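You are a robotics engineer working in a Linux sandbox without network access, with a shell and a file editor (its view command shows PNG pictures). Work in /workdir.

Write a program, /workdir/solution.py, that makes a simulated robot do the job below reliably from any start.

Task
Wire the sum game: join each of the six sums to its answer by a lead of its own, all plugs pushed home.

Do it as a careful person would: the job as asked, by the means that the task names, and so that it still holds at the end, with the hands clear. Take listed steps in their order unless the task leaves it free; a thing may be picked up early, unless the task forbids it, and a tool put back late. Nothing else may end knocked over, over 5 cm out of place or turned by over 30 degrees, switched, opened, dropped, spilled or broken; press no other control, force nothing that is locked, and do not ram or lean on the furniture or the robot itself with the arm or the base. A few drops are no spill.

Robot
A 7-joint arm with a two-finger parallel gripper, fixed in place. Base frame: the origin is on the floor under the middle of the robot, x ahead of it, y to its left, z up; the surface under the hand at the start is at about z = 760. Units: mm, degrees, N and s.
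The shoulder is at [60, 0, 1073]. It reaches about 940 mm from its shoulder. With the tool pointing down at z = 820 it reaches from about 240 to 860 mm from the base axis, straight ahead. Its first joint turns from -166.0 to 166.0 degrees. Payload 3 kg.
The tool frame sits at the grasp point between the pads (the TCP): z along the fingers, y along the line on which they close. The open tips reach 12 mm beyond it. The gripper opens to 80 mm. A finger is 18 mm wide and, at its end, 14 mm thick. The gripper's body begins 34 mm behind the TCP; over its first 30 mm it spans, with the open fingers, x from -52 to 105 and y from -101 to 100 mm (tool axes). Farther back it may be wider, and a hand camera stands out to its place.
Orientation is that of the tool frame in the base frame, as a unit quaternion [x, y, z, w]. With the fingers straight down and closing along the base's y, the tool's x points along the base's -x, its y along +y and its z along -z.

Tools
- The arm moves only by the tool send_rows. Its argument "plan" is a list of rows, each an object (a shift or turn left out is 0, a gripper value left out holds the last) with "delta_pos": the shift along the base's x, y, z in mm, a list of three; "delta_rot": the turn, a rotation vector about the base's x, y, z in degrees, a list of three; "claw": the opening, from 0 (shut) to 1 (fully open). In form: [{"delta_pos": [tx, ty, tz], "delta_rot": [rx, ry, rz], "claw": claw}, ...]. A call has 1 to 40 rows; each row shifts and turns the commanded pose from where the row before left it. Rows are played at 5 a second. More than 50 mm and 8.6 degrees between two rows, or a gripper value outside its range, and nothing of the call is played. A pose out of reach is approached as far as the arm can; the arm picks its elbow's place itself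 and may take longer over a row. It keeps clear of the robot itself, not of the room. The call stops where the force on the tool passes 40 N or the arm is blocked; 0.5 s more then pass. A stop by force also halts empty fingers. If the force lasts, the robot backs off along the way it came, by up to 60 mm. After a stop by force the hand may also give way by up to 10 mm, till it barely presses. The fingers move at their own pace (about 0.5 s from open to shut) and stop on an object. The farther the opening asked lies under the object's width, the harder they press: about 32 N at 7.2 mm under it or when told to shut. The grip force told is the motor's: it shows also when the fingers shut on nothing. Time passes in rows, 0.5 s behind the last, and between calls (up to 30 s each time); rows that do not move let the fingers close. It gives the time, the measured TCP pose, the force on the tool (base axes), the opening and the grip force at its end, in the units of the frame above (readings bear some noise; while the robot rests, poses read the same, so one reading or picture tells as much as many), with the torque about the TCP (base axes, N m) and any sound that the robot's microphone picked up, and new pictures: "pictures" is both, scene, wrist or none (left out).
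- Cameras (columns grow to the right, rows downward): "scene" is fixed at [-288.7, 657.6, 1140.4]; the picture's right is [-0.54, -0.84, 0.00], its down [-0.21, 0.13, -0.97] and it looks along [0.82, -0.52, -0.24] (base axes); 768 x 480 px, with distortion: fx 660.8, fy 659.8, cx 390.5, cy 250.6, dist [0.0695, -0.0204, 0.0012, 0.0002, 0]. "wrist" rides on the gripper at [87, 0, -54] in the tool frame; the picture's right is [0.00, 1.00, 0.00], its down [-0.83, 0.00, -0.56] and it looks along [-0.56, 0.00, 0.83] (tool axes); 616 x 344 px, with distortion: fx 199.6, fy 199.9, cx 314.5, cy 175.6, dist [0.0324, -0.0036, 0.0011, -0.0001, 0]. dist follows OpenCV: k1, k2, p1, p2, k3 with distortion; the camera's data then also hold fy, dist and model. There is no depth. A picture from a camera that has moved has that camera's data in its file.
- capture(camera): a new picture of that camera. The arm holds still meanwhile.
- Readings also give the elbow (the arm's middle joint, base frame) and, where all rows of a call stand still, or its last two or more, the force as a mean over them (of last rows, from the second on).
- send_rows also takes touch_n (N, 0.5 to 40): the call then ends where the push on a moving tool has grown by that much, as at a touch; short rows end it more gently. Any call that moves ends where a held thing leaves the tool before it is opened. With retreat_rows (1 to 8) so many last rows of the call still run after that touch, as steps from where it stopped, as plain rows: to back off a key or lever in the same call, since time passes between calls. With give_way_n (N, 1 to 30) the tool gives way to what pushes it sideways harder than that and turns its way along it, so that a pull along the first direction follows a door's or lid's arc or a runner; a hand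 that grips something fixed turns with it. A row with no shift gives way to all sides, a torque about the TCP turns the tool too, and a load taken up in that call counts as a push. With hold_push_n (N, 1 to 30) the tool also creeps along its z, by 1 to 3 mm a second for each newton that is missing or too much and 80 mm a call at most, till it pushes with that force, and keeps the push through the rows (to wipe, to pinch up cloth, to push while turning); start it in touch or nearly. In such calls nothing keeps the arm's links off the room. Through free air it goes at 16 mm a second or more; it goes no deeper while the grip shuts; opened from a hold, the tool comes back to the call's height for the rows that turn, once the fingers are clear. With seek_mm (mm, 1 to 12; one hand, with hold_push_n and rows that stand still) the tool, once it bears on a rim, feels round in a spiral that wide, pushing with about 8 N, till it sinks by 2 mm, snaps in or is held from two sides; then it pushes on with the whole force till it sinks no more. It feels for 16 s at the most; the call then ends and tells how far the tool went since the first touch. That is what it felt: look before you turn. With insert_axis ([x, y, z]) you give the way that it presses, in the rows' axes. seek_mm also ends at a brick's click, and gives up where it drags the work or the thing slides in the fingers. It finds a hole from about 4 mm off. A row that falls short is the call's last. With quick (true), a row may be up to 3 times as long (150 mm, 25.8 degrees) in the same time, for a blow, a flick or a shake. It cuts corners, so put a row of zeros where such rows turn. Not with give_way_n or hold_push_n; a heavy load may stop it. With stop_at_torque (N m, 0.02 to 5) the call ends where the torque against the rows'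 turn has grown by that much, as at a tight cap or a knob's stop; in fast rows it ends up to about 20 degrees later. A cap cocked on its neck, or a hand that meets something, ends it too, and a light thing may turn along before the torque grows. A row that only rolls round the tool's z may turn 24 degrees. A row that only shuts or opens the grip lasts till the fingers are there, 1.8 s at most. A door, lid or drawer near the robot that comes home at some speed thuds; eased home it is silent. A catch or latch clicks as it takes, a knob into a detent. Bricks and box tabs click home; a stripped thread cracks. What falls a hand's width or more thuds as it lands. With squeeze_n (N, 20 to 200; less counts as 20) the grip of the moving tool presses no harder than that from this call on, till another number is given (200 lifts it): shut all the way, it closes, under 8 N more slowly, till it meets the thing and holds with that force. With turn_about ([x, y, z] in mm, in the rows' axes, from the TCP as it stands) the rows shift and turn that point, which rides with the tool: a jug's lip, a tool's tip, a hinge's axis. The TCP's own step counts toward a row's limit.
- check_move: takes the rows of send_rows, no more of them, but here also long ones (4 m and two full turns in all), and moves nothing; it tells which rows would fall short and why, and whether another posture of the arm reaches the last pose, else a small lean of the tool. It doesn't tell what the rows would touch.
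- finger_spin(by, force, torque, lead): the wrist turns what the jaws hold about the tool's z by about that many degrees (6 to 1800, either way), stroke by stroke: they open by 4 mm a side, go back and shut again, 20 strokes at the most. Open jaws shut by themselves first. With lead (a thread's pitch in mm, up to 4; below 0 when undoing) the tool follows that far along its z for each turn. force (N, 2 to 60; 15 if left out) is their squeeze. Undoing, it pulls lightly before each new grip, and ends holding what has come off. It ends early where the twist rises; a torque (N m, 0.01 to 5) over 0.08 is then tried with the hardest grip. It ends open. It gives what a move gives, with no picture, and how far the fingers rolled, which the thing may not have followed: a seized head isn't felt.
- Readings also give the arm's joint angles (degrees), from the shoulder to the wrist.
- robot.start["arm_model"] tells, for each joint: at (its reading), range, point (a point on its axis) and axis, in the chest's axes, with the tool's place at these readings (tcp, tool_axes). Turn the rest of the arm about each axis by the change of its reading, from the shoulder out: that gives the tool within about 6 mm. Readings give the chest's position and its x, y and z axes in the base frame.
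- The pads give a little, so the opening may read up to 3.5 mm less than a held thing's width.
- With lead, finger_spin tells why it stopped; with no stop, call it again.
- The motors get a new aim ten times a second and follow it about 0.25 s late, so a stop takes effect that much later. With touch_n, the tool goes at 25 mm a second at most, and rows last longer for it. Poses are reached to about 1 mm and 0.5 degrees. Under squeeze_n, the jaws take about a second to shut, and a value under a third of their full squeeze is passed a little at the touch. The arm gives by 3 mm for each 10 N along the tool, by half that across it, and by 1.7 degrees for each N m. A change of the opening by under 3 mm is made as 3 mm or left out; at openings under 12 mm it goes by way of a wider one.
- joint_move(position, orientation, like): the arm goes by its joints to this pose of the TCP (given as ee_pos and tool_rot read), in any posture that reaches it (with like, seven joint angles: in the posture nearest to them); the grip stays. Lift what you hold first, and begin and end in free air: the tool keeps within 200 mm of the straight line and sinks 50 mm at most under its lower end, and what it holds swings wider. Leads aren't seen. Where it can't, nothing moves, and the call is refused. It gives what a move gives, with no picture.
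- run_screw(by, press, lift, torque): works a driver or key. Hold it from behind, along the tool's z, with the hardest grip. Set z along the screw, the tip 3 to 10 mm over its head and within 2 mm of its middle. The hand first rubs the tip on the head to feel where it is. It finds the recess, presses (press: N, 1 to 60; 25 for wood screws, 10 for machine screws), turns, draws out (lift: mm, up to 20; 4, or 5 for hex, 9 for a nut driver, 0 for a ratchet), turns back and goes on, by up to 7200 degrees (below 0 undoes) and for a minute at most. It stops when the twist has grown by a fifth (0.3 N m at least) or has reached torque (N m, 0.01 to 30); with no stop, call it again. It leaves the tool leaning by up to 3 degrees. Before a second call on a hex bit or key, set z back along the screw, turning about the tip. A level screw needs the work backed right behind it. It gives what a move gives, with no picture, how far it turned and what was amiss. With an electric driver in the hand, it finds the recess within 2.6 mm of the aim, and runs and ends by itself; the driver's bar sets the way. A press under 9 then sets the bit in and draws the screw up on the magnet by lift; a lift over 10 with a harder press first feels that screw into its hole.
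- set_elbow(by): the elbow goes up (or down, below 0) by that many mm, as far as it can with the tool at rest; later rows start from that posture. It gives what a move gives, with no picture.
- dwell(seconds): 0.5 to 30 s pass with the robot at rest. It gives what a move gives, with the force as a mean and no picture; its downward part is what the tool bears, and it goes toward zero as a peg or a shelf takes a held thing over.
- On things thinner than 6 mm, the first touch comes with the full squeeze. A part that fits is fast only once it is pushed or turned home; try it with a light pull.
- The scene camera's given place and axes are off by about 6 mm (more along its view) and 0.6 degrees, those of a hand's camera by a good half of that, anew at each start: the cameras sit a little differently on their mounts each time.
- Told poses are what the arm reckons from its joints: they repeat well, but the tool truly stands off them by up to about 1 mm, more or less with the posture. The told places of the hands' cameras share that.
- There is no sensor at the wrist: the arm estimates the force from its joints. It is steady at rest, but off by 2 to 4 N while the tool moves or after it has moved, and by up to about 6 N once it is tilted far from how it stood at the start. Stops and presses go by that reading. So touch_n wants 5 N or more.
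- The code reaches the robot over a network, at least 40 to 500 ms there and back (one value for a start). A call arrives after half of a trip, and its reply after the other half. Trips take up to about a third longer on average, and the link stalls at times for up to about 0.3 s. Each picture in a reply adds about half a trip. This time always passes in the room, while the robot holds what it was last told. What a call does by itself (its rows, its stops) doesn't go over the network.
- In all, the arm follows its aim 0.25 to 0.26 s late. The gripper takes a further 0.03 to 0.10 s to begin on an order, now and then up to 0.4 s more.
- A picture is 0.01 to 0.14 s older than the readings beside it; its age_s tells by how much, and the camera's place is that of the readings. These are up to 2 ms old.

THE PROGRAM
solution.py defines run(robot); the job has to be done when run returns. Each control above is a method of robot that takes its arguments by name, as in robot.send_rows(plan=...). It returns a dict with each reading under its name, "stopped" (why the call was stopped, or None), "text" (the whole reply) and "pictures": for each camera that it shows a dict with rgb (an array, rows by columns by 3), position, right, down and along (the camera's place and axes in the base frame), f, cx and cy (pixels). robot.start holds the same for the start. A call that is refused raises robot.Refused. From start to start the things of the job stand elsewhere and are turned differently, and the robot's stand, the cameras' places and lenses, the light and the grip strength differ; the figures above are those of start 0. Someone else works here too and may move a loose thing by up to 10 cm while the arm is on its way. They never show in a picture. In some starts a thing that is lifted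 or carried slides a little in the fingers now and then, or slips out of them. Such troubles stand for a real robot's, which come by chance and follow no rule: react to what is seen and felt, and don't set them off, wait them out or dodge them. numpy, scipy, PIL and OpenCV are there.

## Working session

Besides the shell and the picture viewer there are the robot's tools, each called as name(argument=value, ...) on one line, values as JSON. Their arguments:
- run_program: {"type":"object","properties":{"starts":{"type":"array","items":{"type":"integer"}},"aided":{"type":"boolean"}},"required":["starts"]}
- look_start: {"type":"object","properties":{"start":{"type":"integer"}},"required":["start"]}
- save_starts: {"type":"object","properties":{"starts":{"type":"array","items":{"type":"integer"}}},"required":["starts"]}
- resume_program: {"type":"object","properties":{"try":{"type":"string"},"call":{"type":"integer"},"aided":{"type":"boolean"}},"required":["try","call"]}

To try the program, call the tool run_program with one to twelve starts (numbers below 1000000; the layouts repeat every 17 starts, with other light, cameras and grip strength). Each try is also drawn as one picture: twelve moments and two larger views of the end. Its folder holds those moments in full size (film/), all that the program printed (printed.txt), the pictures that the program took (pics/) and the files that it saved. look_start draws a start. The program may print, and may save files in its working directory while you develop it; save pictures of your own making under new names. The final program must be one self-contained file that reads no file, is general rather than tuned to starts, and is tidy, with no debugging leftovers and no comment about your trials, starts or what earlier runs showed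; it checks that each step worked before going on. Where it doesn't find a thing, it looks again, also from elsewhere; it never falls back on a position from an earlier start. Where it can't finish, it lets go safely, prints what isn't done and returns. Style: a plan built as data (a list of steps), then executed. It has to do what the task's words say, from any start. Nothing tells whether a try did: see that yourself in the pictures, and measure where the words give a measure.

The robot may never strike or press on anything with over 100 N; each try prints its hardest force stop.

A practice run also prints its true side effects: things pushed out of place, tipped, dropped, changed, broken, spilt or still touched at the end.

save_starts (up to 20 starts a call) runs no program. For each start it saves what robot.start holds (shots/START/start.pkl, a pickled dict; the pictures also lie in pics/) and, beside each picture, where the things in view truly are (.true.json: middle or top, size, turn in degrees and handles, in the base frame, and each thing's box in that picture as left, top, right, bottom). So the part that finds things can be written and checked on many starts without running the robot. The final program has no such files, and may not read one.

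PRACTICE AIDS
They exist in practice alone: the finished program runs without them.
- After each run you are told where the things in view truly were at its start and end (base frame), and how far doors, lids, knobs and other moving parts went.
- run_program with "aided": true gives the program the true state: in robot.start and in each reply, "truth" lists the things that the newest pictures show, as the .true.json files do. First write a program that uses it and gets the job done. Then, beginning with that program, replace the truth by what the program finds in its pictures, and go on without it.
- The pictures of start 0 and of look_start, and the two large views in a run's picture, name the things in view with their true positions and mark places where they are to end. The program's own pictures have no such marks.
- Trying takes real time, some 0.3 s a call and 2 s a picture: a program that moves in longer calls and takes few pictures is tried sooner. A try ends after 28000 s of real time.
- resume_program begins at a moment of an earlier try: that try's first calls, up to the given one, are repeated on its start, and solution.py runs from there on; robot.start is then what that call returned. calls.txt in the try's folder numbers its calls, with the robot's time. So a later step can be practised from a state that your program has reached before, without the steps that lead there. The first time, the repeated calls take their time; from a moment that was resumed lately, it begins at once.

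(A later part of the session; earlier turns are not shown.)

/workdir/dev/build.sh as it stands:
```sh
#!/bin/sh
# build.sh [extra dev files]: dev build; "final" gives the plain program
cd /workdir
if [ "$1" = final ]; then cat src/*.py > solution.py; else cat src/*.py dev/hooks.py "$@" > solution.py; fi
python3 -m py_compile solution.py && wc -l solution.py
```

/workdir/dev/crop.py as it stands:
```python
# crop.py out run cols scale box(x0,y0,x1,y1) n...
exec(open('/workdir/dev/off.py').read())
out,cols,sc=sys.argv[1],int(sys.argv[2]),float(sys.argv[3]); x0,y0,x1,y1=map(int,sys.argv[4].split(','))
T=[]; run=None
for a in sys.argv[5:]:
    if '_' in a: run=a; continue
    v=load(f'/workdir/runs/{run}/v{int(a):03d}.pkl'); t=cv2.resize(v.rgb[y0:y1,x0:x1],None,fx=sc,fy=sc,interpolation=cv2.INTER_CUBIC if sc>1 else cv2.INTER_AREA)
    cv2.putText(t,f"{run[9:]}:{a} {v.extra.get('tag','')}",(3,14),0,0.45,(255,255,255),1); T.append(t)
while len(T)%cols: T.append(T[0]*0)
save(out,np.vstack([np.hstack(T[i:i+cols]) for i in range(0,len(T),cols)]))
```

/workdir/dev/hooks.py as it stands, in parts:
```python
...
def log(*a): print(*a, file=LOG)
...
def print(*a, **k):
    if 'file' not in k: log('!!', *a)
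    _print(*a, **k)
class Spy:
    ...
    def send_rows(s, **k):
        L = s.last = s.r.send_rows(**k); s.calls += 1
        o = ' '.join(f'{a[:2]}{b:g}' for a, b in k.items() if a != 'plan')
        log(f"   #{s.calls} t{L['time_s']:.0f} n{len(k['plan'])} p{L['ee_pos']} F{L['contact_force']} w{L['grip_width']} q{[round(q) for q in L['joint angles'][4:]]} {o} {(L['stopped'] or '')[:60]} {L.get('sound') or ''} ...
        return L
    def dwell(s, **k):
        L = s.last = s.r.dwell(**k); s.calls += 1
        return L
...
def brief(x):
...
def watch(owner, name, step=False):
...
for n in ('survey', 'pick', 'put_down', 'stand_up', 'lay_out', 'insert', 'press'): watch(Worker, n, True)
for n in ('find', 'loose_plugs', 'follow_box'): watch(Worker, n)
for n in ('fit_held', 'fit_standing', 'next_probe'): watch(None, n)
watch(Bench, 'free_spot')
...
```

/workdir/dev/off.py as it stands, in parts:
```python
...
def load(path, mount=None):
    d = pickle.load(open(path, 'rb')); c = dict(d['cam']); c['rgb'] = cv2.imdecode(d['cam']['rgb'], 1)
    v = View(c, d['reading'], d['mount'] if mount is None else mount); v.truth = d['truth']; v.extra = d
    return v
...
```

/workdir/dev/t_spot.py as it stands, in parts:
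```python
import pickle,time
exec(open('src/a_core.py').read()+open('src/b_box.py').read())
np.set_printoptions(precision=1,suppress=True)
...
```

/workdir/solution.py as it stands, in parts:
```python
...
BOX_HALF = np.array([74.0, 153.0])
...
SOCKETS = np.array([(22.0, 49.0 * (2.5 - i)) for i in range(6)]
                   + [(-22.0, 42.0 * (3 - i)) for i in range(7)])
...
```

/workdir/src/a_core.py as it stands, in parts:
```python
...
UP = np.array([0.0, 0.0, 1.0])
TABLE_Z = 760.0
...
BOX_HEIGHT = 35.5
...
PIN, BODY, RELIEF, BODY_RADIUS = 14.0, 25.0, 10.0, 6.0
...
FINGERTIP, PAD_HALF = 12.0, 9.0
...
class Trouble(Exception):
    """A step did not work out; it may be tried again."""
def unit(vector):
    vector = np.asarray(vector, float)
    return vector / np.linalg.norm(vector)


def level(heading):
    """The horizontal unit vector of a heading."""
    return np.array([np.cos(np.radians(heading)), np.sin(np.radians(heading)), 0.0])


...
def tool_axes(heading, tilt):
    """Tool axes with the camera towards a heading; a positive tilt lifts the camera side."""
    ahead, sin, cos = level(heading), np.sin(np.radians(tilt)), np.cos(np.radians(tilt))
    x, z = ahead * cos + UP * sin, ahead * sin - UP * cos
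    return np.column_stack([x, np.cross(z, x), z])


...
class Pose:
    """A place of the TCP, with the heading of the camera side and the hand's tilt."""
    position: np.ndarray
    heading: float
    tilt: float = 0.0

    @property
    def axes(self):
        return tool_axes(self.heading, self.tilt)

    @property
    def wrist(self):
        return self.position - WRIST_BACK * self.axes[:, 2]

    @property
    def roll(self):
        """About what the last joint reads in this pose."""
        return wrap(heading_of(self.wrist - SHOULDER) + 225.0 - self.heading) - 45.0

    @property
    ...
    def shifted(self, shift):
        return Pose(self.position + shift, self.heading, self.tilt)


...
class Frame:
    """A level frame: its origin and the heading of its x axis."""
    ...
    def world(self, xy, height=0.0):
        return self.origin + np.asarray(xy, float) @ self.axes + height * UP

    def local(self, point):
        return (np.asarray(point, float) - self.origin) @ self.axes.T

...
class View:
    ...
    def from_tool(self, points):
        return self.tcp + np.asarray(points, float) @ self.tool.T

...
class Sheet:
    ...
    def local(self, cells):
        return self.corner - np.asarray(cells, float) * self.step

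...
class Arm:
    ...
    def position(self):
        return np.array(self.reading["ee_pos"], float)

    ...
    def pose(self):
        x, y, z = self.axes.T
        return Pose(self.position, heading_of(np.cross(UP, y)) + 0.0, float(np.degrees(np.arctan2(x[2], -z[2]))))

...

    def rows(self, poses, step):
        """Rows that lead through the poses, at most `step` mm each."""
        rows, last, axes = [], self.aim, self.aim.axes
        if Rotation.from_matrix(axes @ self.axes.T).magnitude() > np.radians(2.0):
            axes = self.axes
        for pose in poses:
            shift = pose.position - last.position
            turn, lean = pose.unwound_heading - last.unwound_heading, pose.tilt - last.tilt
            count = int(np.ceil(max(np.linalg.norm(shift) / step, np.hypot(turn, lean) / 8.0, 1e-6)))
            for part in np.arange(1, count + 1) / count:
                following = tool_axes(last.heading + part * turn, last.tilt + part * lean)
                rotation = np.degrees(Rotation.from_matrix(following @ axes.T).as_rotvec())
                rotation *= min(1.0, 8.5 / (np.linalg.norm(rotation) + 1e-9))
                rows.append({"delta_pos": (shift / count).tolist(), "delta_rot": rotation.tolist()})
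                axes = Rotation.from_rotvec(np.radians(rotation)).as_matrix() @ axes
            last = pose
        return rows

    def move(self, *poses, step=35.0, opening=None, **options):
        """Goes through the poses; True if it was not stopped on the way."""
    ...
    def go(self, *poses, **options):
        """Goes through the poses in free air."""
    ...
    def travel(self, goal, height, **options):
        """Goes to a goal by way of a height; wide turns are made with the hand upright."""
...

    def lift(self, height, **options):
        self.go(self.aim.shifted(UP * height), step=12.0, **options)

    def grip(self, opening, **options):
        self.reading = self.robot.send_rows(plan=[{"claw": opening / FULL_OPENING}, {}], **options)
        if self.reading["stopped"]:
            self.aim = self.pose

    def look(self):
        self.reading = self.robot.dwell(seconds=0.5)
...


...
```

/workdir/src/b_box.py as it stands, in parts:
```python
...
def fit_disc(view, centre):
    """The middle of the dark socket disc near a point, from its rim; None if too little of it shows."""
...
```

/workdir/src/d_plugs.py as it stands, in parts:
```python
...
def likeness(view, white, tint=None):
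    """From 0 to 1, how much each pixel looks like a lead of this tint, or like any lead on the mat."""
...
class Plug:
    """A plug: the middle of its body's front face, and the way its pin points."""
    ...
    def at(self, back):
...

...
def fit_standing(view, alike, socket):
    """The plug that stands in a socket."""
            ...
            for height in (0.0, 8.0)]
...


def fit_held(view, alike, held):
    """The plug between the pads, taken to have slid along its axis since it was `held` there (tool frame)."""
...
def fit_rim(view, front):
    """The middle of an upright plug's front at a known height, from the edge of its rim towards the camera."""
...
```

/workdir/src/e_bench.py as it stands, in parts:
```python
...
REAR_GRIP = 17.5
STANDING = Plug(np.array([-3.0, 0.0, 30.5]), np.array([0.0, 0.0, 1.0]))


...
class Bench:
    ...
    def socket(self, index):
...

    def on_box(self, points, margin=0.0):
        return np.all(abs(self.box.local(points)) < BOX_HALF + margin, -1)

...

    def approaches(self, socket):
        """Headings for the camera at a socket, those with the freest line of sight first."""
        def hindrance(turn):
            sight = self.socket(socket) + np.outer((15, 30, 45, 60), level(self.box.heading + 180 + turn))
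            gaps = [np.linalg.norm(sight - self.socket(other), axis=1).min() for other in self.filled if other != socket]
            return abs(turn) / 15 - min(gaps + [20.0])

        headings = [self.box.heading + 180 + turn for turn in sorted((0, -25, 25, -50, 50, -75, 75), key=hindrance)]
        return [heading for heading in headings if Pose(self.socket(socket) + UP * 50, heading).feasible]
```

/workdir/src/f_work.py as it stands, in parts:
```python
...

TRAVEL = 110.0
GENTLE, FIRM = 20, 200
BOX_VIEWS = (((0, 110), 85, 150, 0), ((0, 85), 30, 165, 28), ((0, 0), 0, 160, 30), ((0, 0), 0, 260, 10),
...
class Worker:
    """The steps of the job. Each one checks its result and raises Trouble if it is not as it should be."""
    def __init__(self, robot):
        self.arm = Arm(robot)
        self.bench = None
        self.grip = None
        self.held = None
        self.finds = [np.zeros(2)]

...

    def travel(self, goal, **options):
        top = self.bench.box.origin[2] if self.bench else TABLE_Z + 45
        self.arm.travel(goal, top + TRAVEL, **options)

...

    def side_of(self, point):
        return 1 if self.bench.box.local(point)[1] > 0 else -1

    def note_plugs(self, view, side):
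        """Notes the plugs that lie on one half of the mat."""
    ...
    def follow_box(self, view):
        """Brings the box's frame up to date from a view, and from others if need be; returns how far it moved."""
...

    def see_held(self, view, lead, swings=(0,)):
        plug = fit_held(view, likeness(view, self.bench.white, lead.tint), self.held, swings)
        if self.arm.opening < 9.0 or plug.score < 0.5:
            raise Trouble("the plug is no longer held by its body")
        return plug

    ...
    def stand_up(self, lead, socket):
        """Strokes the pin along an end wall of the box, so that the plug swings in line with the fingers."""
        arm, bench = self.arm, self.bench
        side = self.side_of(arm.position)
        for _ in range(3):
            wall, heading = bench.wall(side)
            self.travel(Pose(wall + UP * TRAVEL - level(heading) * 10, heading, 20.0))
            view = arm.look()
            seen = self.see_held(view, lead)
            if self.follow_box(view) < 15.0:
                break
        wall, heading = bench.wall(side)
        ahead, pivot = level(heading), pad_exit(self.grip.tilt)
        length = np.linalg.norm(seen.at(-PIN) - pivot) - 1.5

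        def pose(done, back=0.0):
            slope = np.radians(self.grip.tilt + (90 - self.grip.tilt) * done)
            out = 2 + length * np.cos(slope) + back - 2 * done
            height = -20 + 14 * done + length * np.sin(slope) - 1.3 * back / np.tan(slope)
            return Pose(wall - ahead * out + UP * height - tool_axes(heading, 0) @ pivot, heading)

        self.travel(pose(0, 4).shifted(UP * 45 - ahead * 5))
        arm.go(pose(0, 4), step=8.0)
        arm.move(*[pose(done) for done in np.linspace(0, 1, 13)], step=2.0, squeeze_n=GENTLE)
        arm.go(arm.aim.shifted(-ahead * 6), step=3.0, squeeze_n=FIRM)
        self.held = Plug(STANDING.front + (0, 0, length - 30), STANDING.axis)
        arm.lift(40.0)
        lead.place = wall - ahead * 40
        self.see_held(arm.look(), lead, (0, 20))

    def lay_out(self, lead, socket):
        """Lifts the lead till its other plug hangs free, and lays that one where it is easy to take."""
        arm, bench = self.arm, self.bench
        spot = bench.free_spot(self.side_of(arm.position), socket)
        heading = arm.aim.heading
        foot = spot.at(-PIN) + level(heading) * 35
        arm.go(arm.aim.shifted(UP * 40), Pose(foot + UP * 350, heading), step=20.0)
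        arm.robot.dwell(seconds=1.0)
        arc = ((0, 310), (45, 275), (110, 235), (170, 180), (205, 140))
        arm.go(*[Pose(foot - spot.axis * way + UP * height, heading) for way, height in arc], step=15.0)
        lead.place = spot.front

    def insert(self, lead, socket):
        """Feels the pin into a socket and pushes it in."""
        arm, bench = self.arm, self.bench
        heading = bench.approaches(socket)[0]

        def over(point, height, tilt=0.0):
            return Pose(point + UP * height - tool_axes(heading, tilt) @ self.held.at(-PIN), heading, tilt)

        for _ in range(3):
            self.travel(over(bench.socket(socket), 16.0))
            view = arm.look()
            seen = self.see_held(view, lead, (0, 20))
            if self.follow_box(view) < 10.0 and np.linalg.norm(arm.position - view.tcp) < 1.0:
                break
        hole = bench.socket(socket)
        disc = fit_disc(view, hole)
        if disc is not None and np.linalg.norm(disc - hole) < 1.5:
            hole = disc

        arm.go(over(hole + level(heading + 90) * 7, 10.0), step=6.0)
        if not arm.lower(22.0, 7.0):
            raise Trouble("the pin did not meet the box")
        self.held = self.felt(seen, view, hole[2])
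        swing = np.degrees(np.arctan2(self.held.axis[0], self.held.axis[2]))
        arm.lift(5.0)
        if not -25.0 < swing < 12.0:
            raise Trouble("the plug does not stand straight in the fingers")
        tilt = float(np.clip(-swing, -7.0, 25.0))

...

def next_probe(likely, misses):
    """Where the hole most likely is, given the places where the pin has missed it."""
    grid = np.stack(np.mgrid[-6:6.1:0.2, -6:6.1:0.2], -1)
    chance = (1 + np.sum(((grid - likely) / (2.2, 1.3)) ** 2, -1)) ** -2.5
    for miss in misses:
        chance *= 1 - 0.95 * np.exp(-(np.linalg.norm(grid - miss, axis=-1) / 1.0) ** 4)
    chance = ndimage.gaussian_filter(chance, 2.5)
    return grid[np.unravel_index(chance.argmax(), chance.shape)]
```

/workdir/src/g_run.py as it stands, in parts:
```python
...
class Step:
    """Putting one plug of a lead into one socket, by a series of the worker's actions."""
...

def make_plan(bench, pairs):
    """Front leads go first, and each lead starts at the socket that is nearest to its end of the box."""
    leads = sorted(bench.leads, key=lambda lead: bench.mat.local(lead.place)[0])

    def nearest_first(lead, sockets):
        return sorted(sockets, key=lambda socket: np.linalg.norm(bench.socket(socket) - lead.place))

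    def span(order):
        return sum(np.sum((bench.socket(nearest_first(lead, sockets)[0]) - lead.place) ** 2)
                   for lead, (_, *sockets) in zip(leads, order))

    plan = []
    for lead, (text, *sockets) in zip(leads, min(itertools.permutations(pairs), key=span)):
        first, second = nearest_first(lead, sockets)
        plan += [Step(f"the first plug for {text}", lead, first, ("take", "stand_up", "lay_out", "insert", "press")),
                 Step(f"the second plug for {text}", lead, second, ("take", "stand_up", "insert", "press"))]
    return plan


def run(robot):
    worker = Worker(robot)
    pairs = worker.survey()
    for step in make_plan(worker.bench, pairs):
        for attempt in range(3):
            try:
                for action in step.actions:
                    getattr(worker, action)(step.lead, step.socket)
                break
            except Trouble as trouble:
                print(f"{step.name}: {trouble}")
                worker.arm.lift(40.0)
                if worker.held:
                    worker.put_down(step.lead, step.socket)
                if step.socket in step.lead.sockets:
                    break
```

```bash
cd /workdir && python3 - <<'E'
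import re
p='src/a_core.py'; s=open(p).read()
s=s.replace('''    def rows(self, poses, step):''','''    @property
    def lag(self):
        """How far the hand stays above its aim. It gives by about 1 mm for each 3 N that it bears."""
        return self.position[2] - self.aim.position[2]

    def rows(self, poses, step):''')
s=s.replace('''    def lift(self, height, **options):''','''    def settle(self, pose):
        """Goes to a pose nearby, and corrects what it is off to the side."""
        for _ in range(3):
            self.go(pose, step=6.0)
            if np.linalg.norm((self.position - pose.position)[:2]) < 0.35:
                break

    def sink(self, depth):
        """Lowers the aim, whatever the hand bears on."""
        if not self.move(self.aim.shifted(-UP * depth), step=2.0):
            raise Trouble(f"the arm was stopped: {self.reading['stopped']}")

    def touch(self, depth):
        """Lowers the hand by single millimetres till it bears lightly on something; True if it does."""
        for _ in range(depth):
            if self.lag < 1.6:
                self.sink(1.0)
        return self.lag >= 1.6

    def lift(self, height, **options):''')
open(p,'w').write(s)

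p='src/e_bench.py'; s=open(p).read()
s=s.replace('''STANDING = Plug(np.array([-3.0, 0.0, 30.5]), np.array([0.0, 0.0, 1.0]))
''','''STANDING = Plug(np.array([-3.5, 0.0, 31.0]), np.array([0.0, 0.0, 1.0]))
PIVOT = np.array([-3.5, 0.0, 8.0])
''')
i=s.index('    def approaches(self, socket):')
s=s[:i]+'''    def approach(self, socket, heading):
        """A heading for the camera at a socket, near to a given one, with a free line of sight."""
        def hindrance(turn):
            sight = self.socket(socket) + np.outer((15, 30, 45, 60), level(heading + turn))
            gaps = [np.linalg.norm(sight - self.socket(other), axis=1).min() for other in self.filled if other != socket]
            reachable = Pose(self.socket(socket) + UP * 50, heading + turn).feasible
            return abs(turn) / 15 - min(gaps + [20.0]) - 100 * reachable

        return heading + min((0, -25, 25, -50, 50, -75, 75), key=hindrance)

    def beside(self, socket, heading):
        """A place on the top next to a socket, to its left or right as the camera looks, away from other plugs."""
        places = [self.socket(socket) + level(heading + turn) * 13 for turn in (90, -90)]
        return max(places, key=lambda place: min([np.linalg.norm(place - self.socket(other)) for other in self.filled]
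                                                 + [40.0 + abs(self.box.local(place)[0]) / 10]))
'''
open(p,'w').write(s)

p='src/f_work.py'; s=open(p).read()
s=s.replace('''    def see_held(self, view, lead, swings=(0,)):
        plug = fit_held(view, likeness(view, self.bench.white, lead.tint), self.held, swings)''','''    def see_held(self, view, lead):
        plug = fit_held(view, likeness(view, self.bench.white, lead.tint), self.held)''')
s=s.replace("self.see_held(arm.look(), lead, (0, 20))","self.see_held(arm.look(), lead)")
i=s.index('    def lay_out(self, lead, socket):'); j=s.index('def next_probe')
s=s[:i]+'''    def lay_out(self, lead, socket):
        """Lifts the lead till its other plug hangs free, and lays that one down on the way to the socket."""
        arm, bench = self.arm, self.bench
        heading = arm.aim.heading
        foot = bench.mat.world((-89, self.side_of(arm.position) * 340))
        start, end = foot + level(heading) * 35, bench.socket(socket) - UP * BOX_HEIGHT
        arm.go(arm.aim.shifted(UP * 40), Pose(start + UP * 350, heading), step=20.0)
        arm.robot.dwell(seconds=1.0)
        arc = ((0, 310), (45, 270), (100, 220), (150, 165), (180, 135))
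        arm.go(*[Pose(start + unit(end - start) * way + UP * height, heading) for way, height in arc], step=15.0)
        lead.place = foot + unit(end - foot) * 40

    def over(self, point, heading):
        """The pose that brings the tip of the held plug to a point."""
        return Pose(point - tool_axes(heading, 0) @ self.held.at(-PIN), heading)

    def insert(self, lead, socket):
        """Feels the pin into a socket and pushes it most of the way in."""
        arm, bench = self.arm, self.bench
        heading = bench.approach(socket, arm.aim.heading)
        for _ in range(3):
            self.travel(self.over(bench.beside(socket, heading) + UP * 18, heading), height=CARRY)
            view = arm.look()
            seen = self.see_held(view, lead)
            if self.follow_box(view) < 8.0 and np.linalg.norm(arm.position - view.tcp) < 1.0:
                break
        self.held = seen
        misses = []
        for _ in range(3):
            hole = self.gauge(socket, heading)
            if self.probe(Frame(hole, heading), misses):
                break
        else:
            raise Trouble("the pin does not find the hole")
        tip = self.held.from_tool(arm.position, arm.axes).at(-PIN)
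        straight = Plug(PIVOT + STANDING.axis * np.linalg.norm(self.held.front - PIVOT), STANDING.axis)
        self.held = Plug(straight.front + (0.0, self.held.front[1], 0.0), straight.axis)
        arm.move(self.over(tip - UP * 2.5, heading), step=1.5)
        for _ in range(4):
            depth = hole[2] - self.held.from_tool(arm.position, arm.axes).at(-PIN)[2]
            if arm.lag < 4.0 and depth < PIN - 2:
                arm.sink(5.5 - arm.lag)
        depth = hole[2] - self.held.from_tool(arm.position, arm.axes).at(-PIN)[2]
        arm.sink(-arm.lag)
        view = arm.look()
        plug = fit_standing(view, likeness(view, bench.white, lead.tint), hole)
        if depth < 5.0 or plug.score < 0.5 or abs(plug.front[2] - hole[2] - PIN + depth + 1.5) > 5.0:
            raise Trouble("the pin did not go in")
        arm.grip(RELEASE_OPENING)
        self.held = None
        lead.sockets.append(socket)

    def gauge(self, socket, heading):
        """Sets the pin on the top beside a socket to learn how the plug sits in the hand; returns the hole's place."""
        arm, bench = self.arm, self.bench
        hole = bench.socket(socket)
        spot = self.over(bench.beside(socket, heading), heading)
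        arm.go(spot.shifted(UP * 7), step=6.0)
        arm.sink(3.0)
        if not arm.touch(14):
            raise Trouble("the pin did not meet the box")
        view = arm.look()
        front = self.held.from_tool(view.tcp, view.tool).front
        ray = front - view.position
        front = fit_rim(view, front + ray * (hole[2] + PIN - front[2]) / ray[2])
        front = (front - view.tcp) @ view.tool
        self.held = Plug(front, unit((front - PIVOT) * (1, 0, 1)))
        arm.lift(arm.lag + 2.0)
        if abs(self.held.axis[0]) > np.sin(np.radians(14.0)):
            raise Trouble("the plug does not stand straight in the fingers")
        disc = fit_disc(view, hole)
        return disc if disc is not None and np.linalg.norm(disc - hole) < 1.5 else hole

    def probe(self, hole, misses):
        """Dips the pin at the likeliest places round the origin of `hole`; True once it sinks in."""
        arm = self.arm
        for _ in range(5):
            arm.settle(self.over(hole.world(next_probe(np.median(self.finds, 0), misses), 2.0), hole.heading))
            arm.sink(4.5)
            tip = self.held.from_tool(arm.position, arm.axes).at(-PIN)
            if tip[2] < hole.origin[2] - 1.1:
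                self.finds.append(hole.local(tip))
                return True
            misses.append(hole.local(tip))
            arm.lift(4.5)
        return False

    def press(self, lead, socket):
        """Takes a standing plug by its strain relief and presses it home on its shoulder."""
        arm, bench = self.arm, self.bench
        home = Pose(bench.socket(socket) + UP * (BODY + FINGERTIP), arm.aim.heading)
        arm.go(home.shifted(UP * (arm.position[2] - home.position[2] + 7.0)), step=4.0)
        arm.grip(8.0, squeeze_n=GENTLE)
        width, idle = arm.opening, arm.reading["contact_force"][2]
        for _ in range(10):
            missing = PRESS - (arm.reading["contact_force"][2] - idle)
            if missing > 2.0 and arm.position[2] > home.position[2] - 4.0:
                arm.sink(missing / 3.5)
        gap = arm.position[2] - home.position[2]
        arm.sink(-arm.lag)
        arm.grip(RELEASE_OPENING)
        arm.go(home.shifted(UP * 50), step=12.0)
        view = arm.look()
        plug = fit_standing(view, likeness(view, bench.white, lead.tint), bench.socket(socket))
        if abs(gap) > 2.0 or plug.score < 0.5:
            raise Trouble("the plug is not home")


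'''+s[j:]
s=s.replace("(2.2, 1.3)","(1.4, 0.9)")
s=s.replace('''TRAVEL = 110.0
GENTLE, FIRM = 20, 200''','''TRAVEL, CARRY = 110.0, 92.0
GENTLE, FIRM, PRESS = 20, 200, 31.0
RELEASE_OPENING = 18.0''')
s=s.replace('''    def travel(self, goal, **options):
        top = self.bench.box.origin[2] if self.bench else TABLE_Z + 45
        self.arm.travel(goal, top + TRAVEL, **options)''','''    def travel(self, goal, height=TRAVEL, **options):
        top = self.bench.box.origin[2] if self.bench else TABLE_Z + 45
        self.arm.travel(goal, top + height, **options)''')
open(p,'w').write(s)

p='dev/hooks.py'; s=open(p).read()
s=s.replace('''        log(f"   #{s.calls} t{L['time_s']:.0f} n{len(k['plan'])} p{L['ee_pos']}''','''        log(f"   #{s.calls} t{L['time_s']:.0f} n{len(k['plan'])} dz{sum(r.get('delta_pos', (0, 0, 0))[2] for r in k['plan']):.1f} p{L['ee_pos']}''')
s=s.replace("for n in ('find', 'loose_plugs', 'follow_box'): watch(Worker, n)","""for n in ('find', 'loose_plugs', 'follow_box', 'gauge', 'probe'): watch(Worker, n)
_gauge = Worker.gauge
def gauge(s, *a):
    try: return _gauge(s, *a)
    finally: log('  > gauged', brief(s.held))
Worker.gauge = gauge
_probe = Worker.probe
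def probe(s, hole, misses):
    r = _probe(s, hole, misses); log('  > PROBES', len(misses), np.array(misses).tolist() and np.round(misses, 1).tolist(), 'hit', r and s.finds[-1]); return r
Worker.probe = probe
_press = Worker.press
def press(s, lead, socket):
    try: return _press(s, lead, socket)
    finally:
        h = s.bench.socket(socket)
        for t in s.arm.robot.truth or []:
            if t['name'].endswith('plug') and np.linalg.norm((np.array(t['centre']) - h)[:2]) < 12: log('  > TRUE', t['name'], np.array(t['centre']) - h, t.get('tilt'))
Worker.press = press""")
s=s.replace("for n in ('fit_held', 'fit_standing', 'next_probe'): watch(None, n)","for n in ('fit_held', 'fit_standing'): watch(None, n)")
open(p,'w').write(s)
E
python3 - <<'E'
import pickle,cv2,numpy as np
t=pickle.load(open('/workdir/runs/012_start0/top.pkl','rb')); d=pickle.load(open('/workdir/runs/012_start0/v026.pkl','rb')); print([x for x in d['truth'] if 'red' in x['name']])
E
python3 dev/crop.py a 2 1.3 0,0,616,344 012_start0 4 25 26 27
```

```text
[{'name': 'red lead', 'centre': [605.0, 394.0, 808.0], 'corners': [[540.0, 340.0, 860.0], [587.0, 334.0, 828.0], [615.0, 501.0, 779.0], [609.0, 500.0, 775.0]], 'top_z': 862.0}, {'name': 'red plug', 'centre': [578.0, 482.0, 775.0], 'size': [12.0, 12.0, 49.0], 'yaw': 120.0, 'tilt': 89, 'foot_top_z': [767.0, 783.0]}, {'name': 'red plug', 'centre': [540.0, 341.0, 820.0], 'size': [12.0, 12.0, 49.0], 'yaw': -31.0, 'tilt': 0, 'foot_top_z': [796.0, 845.0]}]
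```

View /workdir/v/a.png

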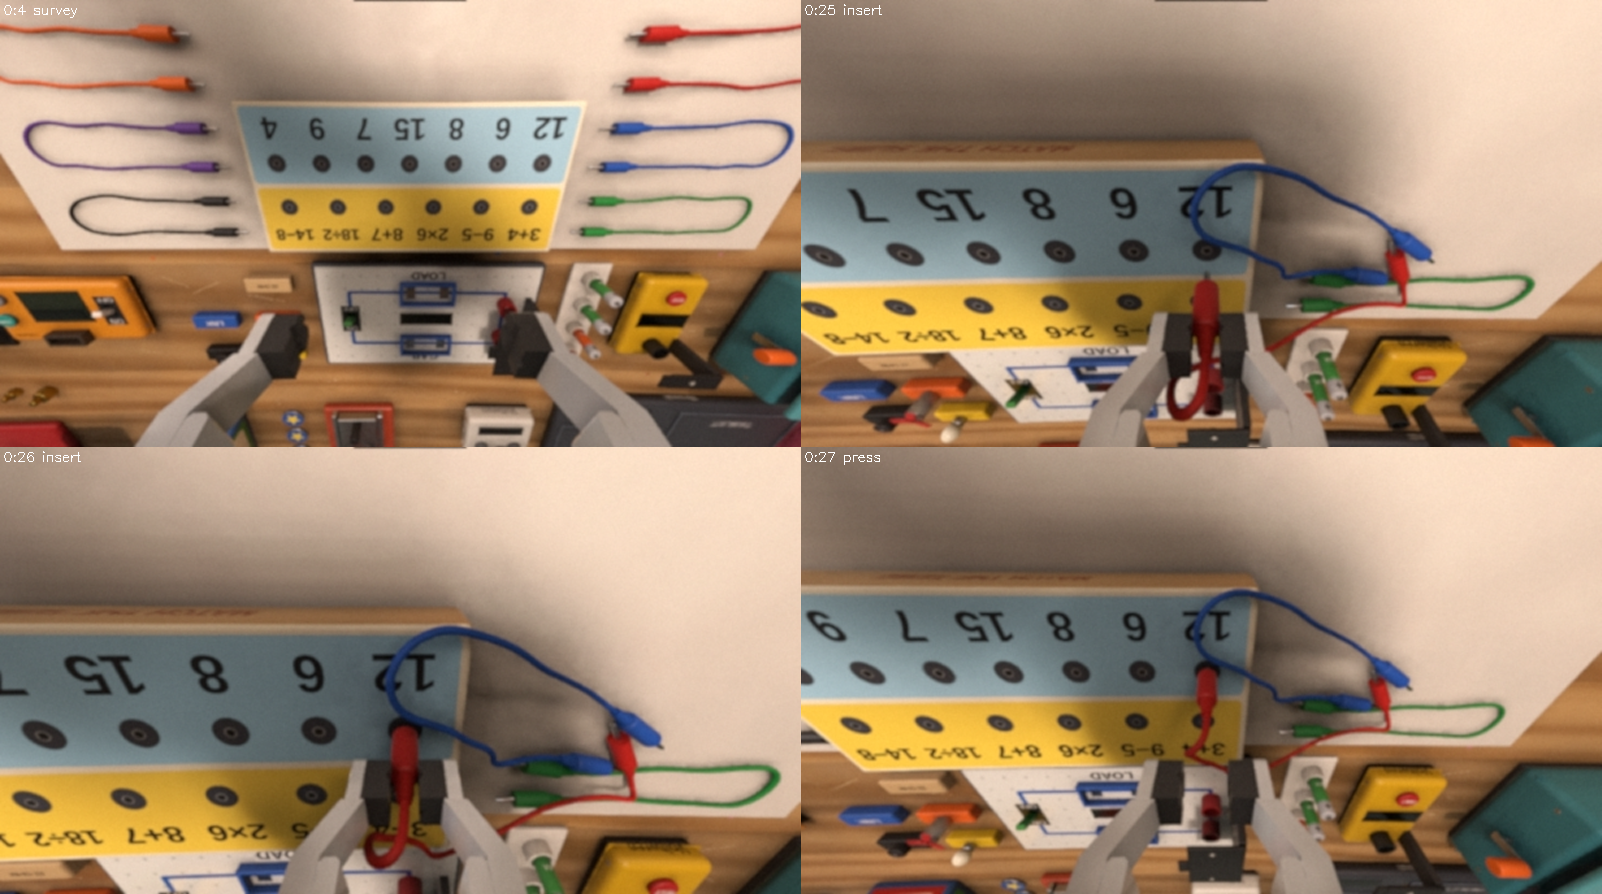

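```bash
cd /workdir && python3 - <<'E'
p='src/g_run.py'; s=open(p).read()
i=s.index('def make_plan'); j=s.index('def run(')
s=s[:i]+'''def make_plan(bench, pairs):
    """Outer sockets go first, and pairs close together last, for their cords fall along the rows.

    Each lead starts at the socket nearest to its end of the box, and front leads go first.
    """
    def nearest_first(lead, sockets):
        return sorted(sockets, key=lambda socket: -bench.side_of(lead.place) * SOCKETS[socket][1])

    def lateness(pair):
        first, second = SOCKETS[list(pair[1:])]
        return np.linalg.norm(first - second) < 100.0, -max(abs(first[1]), abs(second[1]))

    def cost(leads):
        return sum((BOX_HALF[1] - bench.side_of(lead.place) * SOCKETS[nearest_first(lead, sockets)[0]][1]) ** 2
                   - 0.01 * turn * bench.mat.local(lead.place)[0]
                   for turn, (lead, (_, *sockets)) in enumerate(zip(leads, pairs)))

    pairs, plan = sorted(pairs, key=lateness), []
    for lead, (text, *sockets) in zip(min(itertools.permutations(bench.leads), key=cost), pairs):
        first, second = nearest_first(lead, sockets)
        plan += [Step(f"the first plug for {text}", lead, first, ("take", "stand_up", "lay_out", "insert", "press")),
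                 Step(f"the second plug for {text}", lead, second, ("take", "stand_up", "insert", "press"))]
    return plan


'''+s[j:]
open(p,'w').write(s)
p='src/f_work.py'; s=open(p).read()
s=s.replace('''    def side_of(self, point):
        return 1 if self.bench.box.local(point)[1] > 0 else -1

''','').replace('self.side_of(','self.bench.side_of(')
import re
# use the local name where there is one
out=[];has=False
for line in s.split('\n'):
    if line.startswith('    def '): has=False
    if re.search(r'bench(, \w+)? = ',line) and 'self.bench =' not in line: has=True; out.append(line); continue
    out.append(line.replace('self.bench.side_of(','bench.side_of(') if has else line)
open(p,'w').write('\n'.join(out))
p='src/e_bench.py'; s=open(p).read()
s=s.replace('''    def on_box(self''','''    def side_of(self, point):
        return 1 if self.box.local(point)[1] > 0 else -1

    def on_box(self''')
open(p,'w').write(s)
E
grep -n "side_of" src/f_work.py | cut -c1-150
cat > dev/first4.py <<'E'
_mp = make_plan
def make_plan(bench, pairs):
    p = _mp(bench, pairs); log([(s.name, brief(s.lead), s.socket) for s in p]); return p[:4]
E
dev/build.sh dev/first4.py; python3 -m pyflakes solution.py 2>/dev/null | head
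```

```text
67:                if (self.bench.side_of(plug.front) == side and plug.score > 0.72
81:        bench.lying = [plug for plug in bench.lying if bench.side_of(plug.front) != side]
117:        side = bench.side_of(lead.place)
123:            self.note_plugs(view, bench.side_of(place))
187:        spot = bench.free_spot(bench.side_of(bench.socket(anchor) if lead.sockets else arm.position), anchor, grip)
197:        side = bench.side_of(arm.position)
228:        foot = bench.mat.world((-89, bench.side_of(arm.position) * 340))
1375 solution.py
```

run_program(starts=[0,1,2,5], aided=true)

```text
start 0: the program ran to its end; ended at 479 s after 314 calls; force stops 1, the hardest at 52 N; side effects: none; picture: runs/014_start0/film.png
truly, at the start (base frame, mm): red lead middle [454.0, 529.0, 772.0]; red plug middle [435.0, 430.0, 775.0], turned 105.0 degrees; red plug middle [473.0, 430.0, 775.0], turned 171.0 degrees; blue lead middle [529.0, 530.0, 772.0]; blue plug middle [511.0, 430.0, 775.0], turned 158.0 degrees; blue plug middle [549.0, 431.0, 775.0], turned 82.0 degrees; green lead middle [606.0, 530.0, 772.0]; green plug middle [587.0, 431.0, 775.0], turned 16.0 degrees; green plug middle [625.0, 431.0, 775.0], turned 168.0 degrees; orange lead middle [457.0, -100.0, 772.0]; orange plug middle [438.0, -1.0, 775.0], turned 146.0 degrees; orange plug middle [475.0, -1.0, 775.0], turned 13.0 degrees; purple lead middle [533.0, -100.0, 772.0]; purple plug middle [514.0, -1.0, 775.0], turned 147.0 degrees; purple plug middle [551.0, 0.0, 775.0], turned 13.0 degrees; black lead middle [609.0, -99.0, 772.0]
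truly, at the end (base frame, mm): red lead middle [597.0, 310.0, 850.0]; red plug middle [540.0, 341.0, 816.0], turned -134.0 degrees; red plug middle [585.0, 240.0, 819.0], turned 11.0 degrees; blue lead middle [538.0, 543.0, 772.0]; blue plug middle [535.0, 448.0, 775.0], turned -172.0 degrees; blue plug middle [551.0, 441.0, 775.0], turned 173.0 degrees; green lead middle [606.0, 530.0, 772.0]; green plug middle [587.0, 430.0, 775.0], turned 99.0 degrees; green plug middle [625.0, 431.0, 775.0], turned 153.0 degrees; orange lead middle [577.0, 186.0, 843.0]; orange plug middle [541.0, 89.0, 816.0], turned -90.0 degrees; orange plug middle [585.0, 289.0, 816.0], turned 154.0 degrees; purple lead middle [533.0, -100.0, 772.0]; purple plug middle [514.0, -1.0, 775.0], turned 58.0 degrees; purple plug middle [552.0, 0.0, 775.0], turned 20.0 degrees; black lead middle [609.0, -99.0, 772.0]
the second plug for 9-5=4: the arm was stopped: stopped in row 7: the held thing left the tool; the commanded pose is now the measured one
the first plug for 2*6=12: the pin did not go in
the first plug for 2*6=12: the arm was stopped: stopped in row 3: the force on the tool passed its limit at 52 N (the readings are from after the stop); the commanded pose is now the measured one
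the second plug for 2*6=12: the arm was stopped: stopped in row 1: the held thing left the tool; the commanded pose is now the measured one

start 1: the program ran to its end; ended at 533 s after 386 calls; force stops 0; side effects: none; picture: runs/014_start1/film.png
truly, at the start (base frame, mm): red lead middle [551.0, 409.0, 772.0]; red plug middle [533.0, 310.0, 775.0], turned 105.0 degrees; red plug middle [570.0, 310.0, 775.0], turned 171.0 degrees; blue lead middle [627.0, 409.0, 772.0]; blue plug middle [609.0, 310.0, 775.0], turned 158.0 degrees; blue plug middle [647.0, 310.0, 775.0], turned 82.0 degrees; green lead middle [703.0, 409.0, 772.0]; green plug middle [685.0, 310.0, 775.0], turned 15.0 degrees; green plug middle [722.0, 310.0, 775.0], turned 168.0 degrees; orange lead middle [553.0, -221.0, 772.0]; orange plug middle [534.0, -122.0, 775.0], turned 146.0 degrees; orange plug middle [572.0, -121.0, 775.0], turned 13.0 degrees; purple lead middle [629.0, -221.0, 772.0]; purple plug middle [610.0, -121.0, 775.0], turned 146.0 degrees; purple plug middle [648.0, -121.0, 775.0], turned 13.0 degrees; black lead middle [705.0, -220.0, 772.0]
truly, at the end (base frame, mm): red lead middle [723.0, 208.0, 847.0]; red plug middle [675.0, 260.0, 775.0], turned 113.0 degrees; red plug middle [681.0, 119.0, 816.0], turned 64.0 degrees; blue lead middle [623.0, 407.0, 772.0]; blue plug middle [610.0, 304.0, 775.0], turned 81.0 degrees; blue plug middle [649.0, 313.0, 775.0], turned 13.0 degrees; green lead middle [703.0, 409.0, 772.0]; green plug middle [685.0, 310.0, 775.0], turned 107.0 degrees; green plug middle [723.0, 310.0, 775.0], turned 151.0 degrees; orange lead middle [671.0, 66.0, 844.0]; orange plug middle [638.0, -31.0, 822.0], turned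 -87.0 degrees; orange plug middle [681.0, 169.0, 822.0], turned 118.0 degrees; purple lead middle [629.0, -221.0, 772.0]; purple plug middle [610.0, -121.0, 775.0], turned 108.0 degrees; purple plug middle [648.0, -121.0, 775.0], turned 15.0 degrees; black lead middle [705.0, -220.0, 772.0]
the first plug for 9-5=4: the plug is not home
the second plug for 9-5=4: the plug is not home
the first plug for 2*6=12: the pin did not go in
the first plug for 2*6=12: the plug is not home

start 2: the program ran to its end; ended at 452 s after 241 calls; force stops 0; side effects: none; picture: runs/014_start2/film.png
truly, at the start (base frame, mm): red lead middle [50.0, 584.0, 772.0]; red plug middle [108.0, 501.0, 775.0], turned 150.0 degrees; red plug middle [135.0, 528.0, 775.0], turned -144.0 degrees; blue lead middle [104.0, 639.0, 772.0]; blue plug middle [161.0, 556.0, 775.0], turned -157.0 degrees; blue plug middle [188.0, 583.0, 775.0], turned 127.0 degrees; green lead middle [157.0, 693.0, 772.0]; green plug middle [215.0, 610.0, 775.0], turned 61.0 degrees; green plug middle [241.0, 637.0, 775.0], turned -146.0 degrees; orange lead middle [499.0, 143.0, 772.0]; orange plug middle [415.0, 199.0, 775.0], turned -168.0 degrees; orange plug middle [442.0, 226.0, 775.0], turned 58.0 degrees; purple lead middle [553.0, 197.0, 772.0]; purple plug middle [469.0, 253.0, 775.0], turned -168.0 degrees; purple plug middle [495.0, 280.0, 775.0], turned 58.0 degrees; black lead middle [606.0, 251.0, 772.0]
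truly, at the end (base frame, mm): red lead middle [312.0, 531.0, 847.0]; red plug middle [245.0, 512.0, 816.0], turned -43.0 degrees; red plug middle [347.0, 474.0, 823.0], turned 91.0 degrees; blue lead middle [102.0, 634.0, 772.0]; blue plug middle [164.0, 553.0, 775.0], turned -138.0 degrees; blue plug middle [188.0, 583.0, 775.0], turned 91.0 degrees; green lead middle [157.0, 693.0, 772.0]; green plug middle [215.0, 610.0, 775.0], turned 50.0 degrees; green plug middle [241.0, 637.0, 775.0], turned -148.0 degrees; orange lead middle [378.0, 429.0, 843.0]; orange plug middle [425.0, 336.0, 816.0], turned -46.0 degrees; orange plug middle [312.0, 507.0, 822.0], turned 171.0 degrees; purple lead middle [548.0, 196.0, 772.0]; black lead middle [606.0, 251.0, 772.0]; sum game middle [350.0, 440.0, 787.0], turned -44.0 degrees; white project board middle [326.0, 415.0, 764.0], turned -45.0 degrees
truly, parts that move: circuit board contact flap turns from 0 (shut) to 115 (open) degrees: -0 at the start, -0 to -0 on the way, -0 at the end; cell tester test button slides from 0 (shut) to 3 (open) mm: -0 at the start, -0 to -0 on the way, -0 at the end
the first plug for 9-5=4: the arm was stopped: stopped in row 7: the held thing left the tool; the commanded pose is now the measured one
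the second plug for 9-5=4: the arm was stopped: stopped in row 8: the held thing left the tool; the commanded pose is now the measured one
the second plug for 2*6=12: the arm was stopped: stopped in row 7: the held thing left the tool; the commanded pose is now the measured one

start 5: the program ran to its end; ended at 432 s after 258 calls; force stops 0; side effects: none; picture: runs/014_start5/film.png
truly, at the start (base frame, mm): red lead middle [508.0, 565.0, 772.0]; red plug middle [489.0, 466.0, 775.0], turned 76.0 degrees; red plug middle [527.0, 466.0, 775.0], turned 172.0 degrees; blue lead middle [584.0, 565.0, 772.0]; blue plug middle [565.0, 466.0, 775.0], turned 155.0 degrees; blue plug middle [603.0, 466.0, 775.0], turned 107.0 degrees; green lead middle [660.0, 565.0, 772.0]; green plug middle [641.0, 466.0, 775.0], turned 12.0 degrees; green plug middle [679.0, 466.0, 775.0], turned 170.0 degrees; orange lead middle [508.0, -65.0, 772.0]; orange plug middle [489.0, 34.0, 775.0], turned 155.0 degrees; orange plug middle [527.0, 34.0, 775.0], turned 11.0 degrees; purple lead middle [584.0, -65.0, 772.0]; purple plug middle [565.0, 34.0, 775.0], turned 156.0 degrees; purple plug middle [603.0, 34.0, 775.0], turned 11.0 degrees; black lead middle [660.0, -65.0, 772.0]
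truly, at the end (base frame, mm): red lead middle [654.0, 340.0, 846.0]; red plug middle [593.0, 376.0, 816.0], turned -100.0 degrees; red plug middle [637.0, 275.0, 822.0], turned 45.0 degrees; blue lead middle [580.0, 562.0, 772.0]; blue plug middle [565.0, 460.0, 775.0], turned 176.0 degrees; blue plug middle [603.0, 465.0, 775.0], turned 17.0 degrees; green lead middle [660.0, 565.0, 772.0]; green plug middle [641.0, 466.0, 775.0], turned 11.0 degrees; green plug middle [679.0, 466.0, 775.0], turned 165.0 degrees; orange lead middle [628.0, 222.0, 842.0]; orange plug middle [593.0, 124.0, 816.0], turned -84.0 degrees; orange plug middle [637.0, 324.0, 822.0], turned 147.0 degrees; purple lead middle [584.0, -65.0, 772.0]; purple plug middle [565.0, 35.0, 775.0], turned 37.0 degrees; purple plug middle [603.0, 34.0, 775.0], turned 14.0 degrees; black lead middle [660.0, -65.0, 772.0]
the second plug for 9-5=4: the arm was stopped: stopped in row 2: the held thing left the tool; the commanded pose is now the measured one
the first plug for 2*6=12: the plug is not home
the second plug for 2*6=12: the plug is not home
```

```bash
cd /workdir; for r in runs/014*; do echo $r; grep -E "^(==|!!)|PROBES|TRUE|gauged|Error" $r/log.txt | sed 's/  */ /g; s/, /,/g' | cut -c1-130 | grep -vE "== (press|stand_up|lay_out|survey)"; done
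```

```text
runs/014_start0
== pick [Lead0[ 0.7 -0.6]] #27
== insert [Lead0[ 0.7 -0.6],12] #51
 > gauged Held([-3.4 -0. 30.8] a0.2 s0.00)
 > PROBES 0 [] hit [-0.6 0.1]
 > TRUE orange plug [ 0.8 -0.5 11.2] 1
== pick [Lead0[ 0.7 -0.6]] #87
== insert [Lead0[ 0.7 -0.6],1] #108
 > gauged Held([-3.5 0.2 31.1] a0.1 s0.00)
 > PROBES 0 [] hit [-0. -0.1]
 > TRUE orange plug [ 1. 0.1 15.2] 1
!! the second plug for 9-5=4: the arm was stopped: stopped in row 7: the held thing left the tool; the commanded pose is now the m
== pick [Lead3[ 0.9 -0. ]] #139
== insert [Lead3[ 0.9 -0. ],6] #163
 > gauged Held([-3.5 0.5 31.2] a-0.1 s0.00)
 > PROBES 0 [] hit [0.5 0.4]
!! the first plug for 2*6=12: the pin did not go in
== put_down [Lead3[ 0.9 -0. ],6] #187
== pick [Lead3[ 0.9 -0. ]] #191
== put_down [Lead3[ 0.9 -0. ],6] #206
== pick [Lead3[ 0.9 -0. ]] #210
== insert [Lead3[ 0.9 -0. ],6] #234
 > gauged Held([-4.8 0.5 31.3] a-3.2 s0.00)
 > PROBES 0 [] hit [-0.5 0. ]
 > TRUE red plug [ 1.3 0.4 16.2] 3
!! the first plug for 2*6=12: the arm was stopped: stopped in row 3: the force on the tool passed its limit at 52 N (the readings 
== pick [Lead3[ 0.9 -0. ]] #261
== insert [Lead3[ 0.9 -0. ],2] #282
 > gauged Held([-2.2 0.3 32.2] a3.2 s0.00)
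 > PROBES 0 [] hit [-1. 0.2]
 > TRUE red plug [ 1.8 -0.2 16.2] 0
!! the second plug for 2*6=12: the arm was stopped: stopped in row 1: the held thing left the tool; the commanded pose is now the 
runs/014_start1
== pick [Lead2[ 0.7 -0.7]] #27
== insert [Lead2[ 0.7 -0.7],12] #51
 > gauged Held([-2.3 -0.1 31. ] a3.1 s0.00)
 > PROBES 1 [[0.1,-0.2]] hit [-0.1 0.2]
 > TRUE orange plug [-1.1 -0.3 15.2] 0
!! the first plug for 9-5=4: the plug is not home
== pick [Lead2[ 0.7 -0.7]] #92
== insert [Lead2[ 0.7 -0.7],1] #113
 > gauged Held([-4.6 -0.1 31.6] a-2.6 s0.00)
 > PROBES 0 [] hit [0.2 0.1]
 > TRUE orange plug [-0.6 0. 15.2] 1
!! the second plug for 9-5=4: the plug is not home
== pick [Lead4[ 1.1 -0. ]] #147
== insert [Lead4[ 1.1 -0. ],6] #171
 > gauged Held([-3. 0.2 30.5] a1.2 s0.00)
 > PROBES 1 [[-0.2,0.5]] hit [1.6 0.5]
!! the first plug for 2*6=12: the pin did not go in
== put_down [Lead4[ 1.1 -0. ],6] #197
== pick [Lead4[ 1.1 -0. ]] #201
== insert [Lead4[ 1.1 -0. ],6] #225
 > gauged Held([-2.6 0.1 31.7] a2.1 s0.00)
 > PROBES 0 [] hit [ 0.5 -0.1]
!! the first plug for 2*6=12: the plug is not home
== pick [Lead4[ 1.1 -0. ]] #261
== insert [Lead4[ 1.1 -0. ],2] #286
 > gauged Held([-8.8 0.6 32. ] a-12.5 s0.00)
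 > PROBES 5 [[-0.1,0.3],[1.4,0.7],[1.4,0.1],[-0.6,0.1],[0.3,-0.5]] hit False
 > gauged Held([-7.5 2.4 32. ] a-9.5 s0.00)
 > PROBES 10 [[-0.1,0.3],[1.4,0.7],[1.4,0.1],[-0.6,0.1],[0.3,-0.5],[-1.4,0.4],[0.2,1.5],[-1.3,-1.1],[1.5,-1.0],[2.6,0.7]] hit Fals
 > gauged Held([-8.7 0.8 31.7] a-12.3 s0.00)
 > PROBES 13 [[-0.1,0.3],[1.4,0.7],[1.4,0.1],[-0.6,0.1],[0.3,-0.5],[-1.4,0.4],[0.2,1.5],[-1.3,-1.1],[1.5,-1.0],[2.6,0.7],[-2.2,0.5
 > TRUE red plug [-0.6 0.5 10.2] 0
runs/014_start2
== pick [Lead1[ 0.7 -0.7]] #27
== insert [Lead1[ 0.7 -0.7],12] #51
 > gauged Held([-3.4 -0.5 31.2] a0.2 s0.00)
 > PROBES 0 [] hit [ 0.2 -0.2]
 > TRUE orange plug [-0.3 1.1 17.2] 3
!! the first plug for 9-5=4: the arm was stopped: stopped in row 7: the held thing left the tool; the commanded pose is now the me
== pick [Lead1[ 0.7 -0.7]] #83
== insert [Lead1[ 0.7 -0.7],1] #105
 > gauged Held([-5.6 0. 33.5] a-4.8 s0.00)
 > PROBES 0 [] hit [ 0.4 -0.2]
 > TRUE orange plug [ 1.9 -0. 17.2] 4
!! the second plug for 9-5=4: the arm was stopped: stopped in row 8: the held thing left the tool; the commanded pose is now the m
== pick [Lead3[ 1. -0.]] #133
== insert [Lead3[ 1. -0.],6] #157
 > gauged Held([-3.3 0.2 31. ] a0.6 s0.00)
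 > PROBES 0 [] hit [ 0.4 -0.8]
 > TRUE red plug [ 0.2 -0.9 11.2] 1
== pick [Lead3[ 1. -0.]] #194
== insert [Lead3[ 1. -0.],2] #216
 > gauged Held([-7.5 0.1 34.4] a-8.6 s0.00)
 > PROBES 0 [] hit [0.4 0.2]
 > TRUE red plug [-0.5 0.2 16.2] 2
!! the second plug for 2*6=12: the arm was stopped: stopped in row 7: the held thing left the tool; the commanded pose is now the 
runs/014_start5
== pick [Lead1[ 0.7 -0.6]] #27
== insert [Lead1[ 0.7 -0.6],12] #51
 > gauged Held([-4.2 -0.1 31.1] a-1.6 s0.00)
 > PROBES 0 [] hit [ 0.6 -0.5]
 > TRUE orange plug [ 0.8 -0.5 11.4] 1
== pick [Lead1[ 0.7 -0.6]] #87
== insert [Lead1[ 0.7 -0.6],1] #108
 > gauged Held([-2.6 0.2 31.5] a2.1 s0.00)
 > PROBES 0 [] hit [ 1. -0.2]
 > TRUE orange plug [-0.2 1.7 17.4] 4
!! the second plug for 9-5=4: the arm was stopped: stopped in row 2: the held thing left the tool; the commanded pose is now the m
== pick [Lead4[ 1.1 -0. ]] #140
== insert [Lead4[ 1.1 -0. ],6] #164
 > gauged Held([-4. -0.1 31.6] a-1.2 s0.00)
 > PROBES 0 [] hit [0.1 0.1]
 > TRUE red plug [ 0.8 -0.8 11.4] 0
!! the first plug for 2*6=12: the plug is not home
== pick [Lead4[ 1.1 -0. ]] #198
== insert [Lead4[ 1.1 -0. ],2] #220
 > gauged Held([-4.6 0.1 34. ] a-2.4 s0.00)
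 > PROBES 1 [[-0.5,-0.3]] hit [ 0.6 -0. ]
 > TRUE red plug [ 1. -0.6 17.4] 2
!! the second plug for 2*6=12: the plug is not home
```

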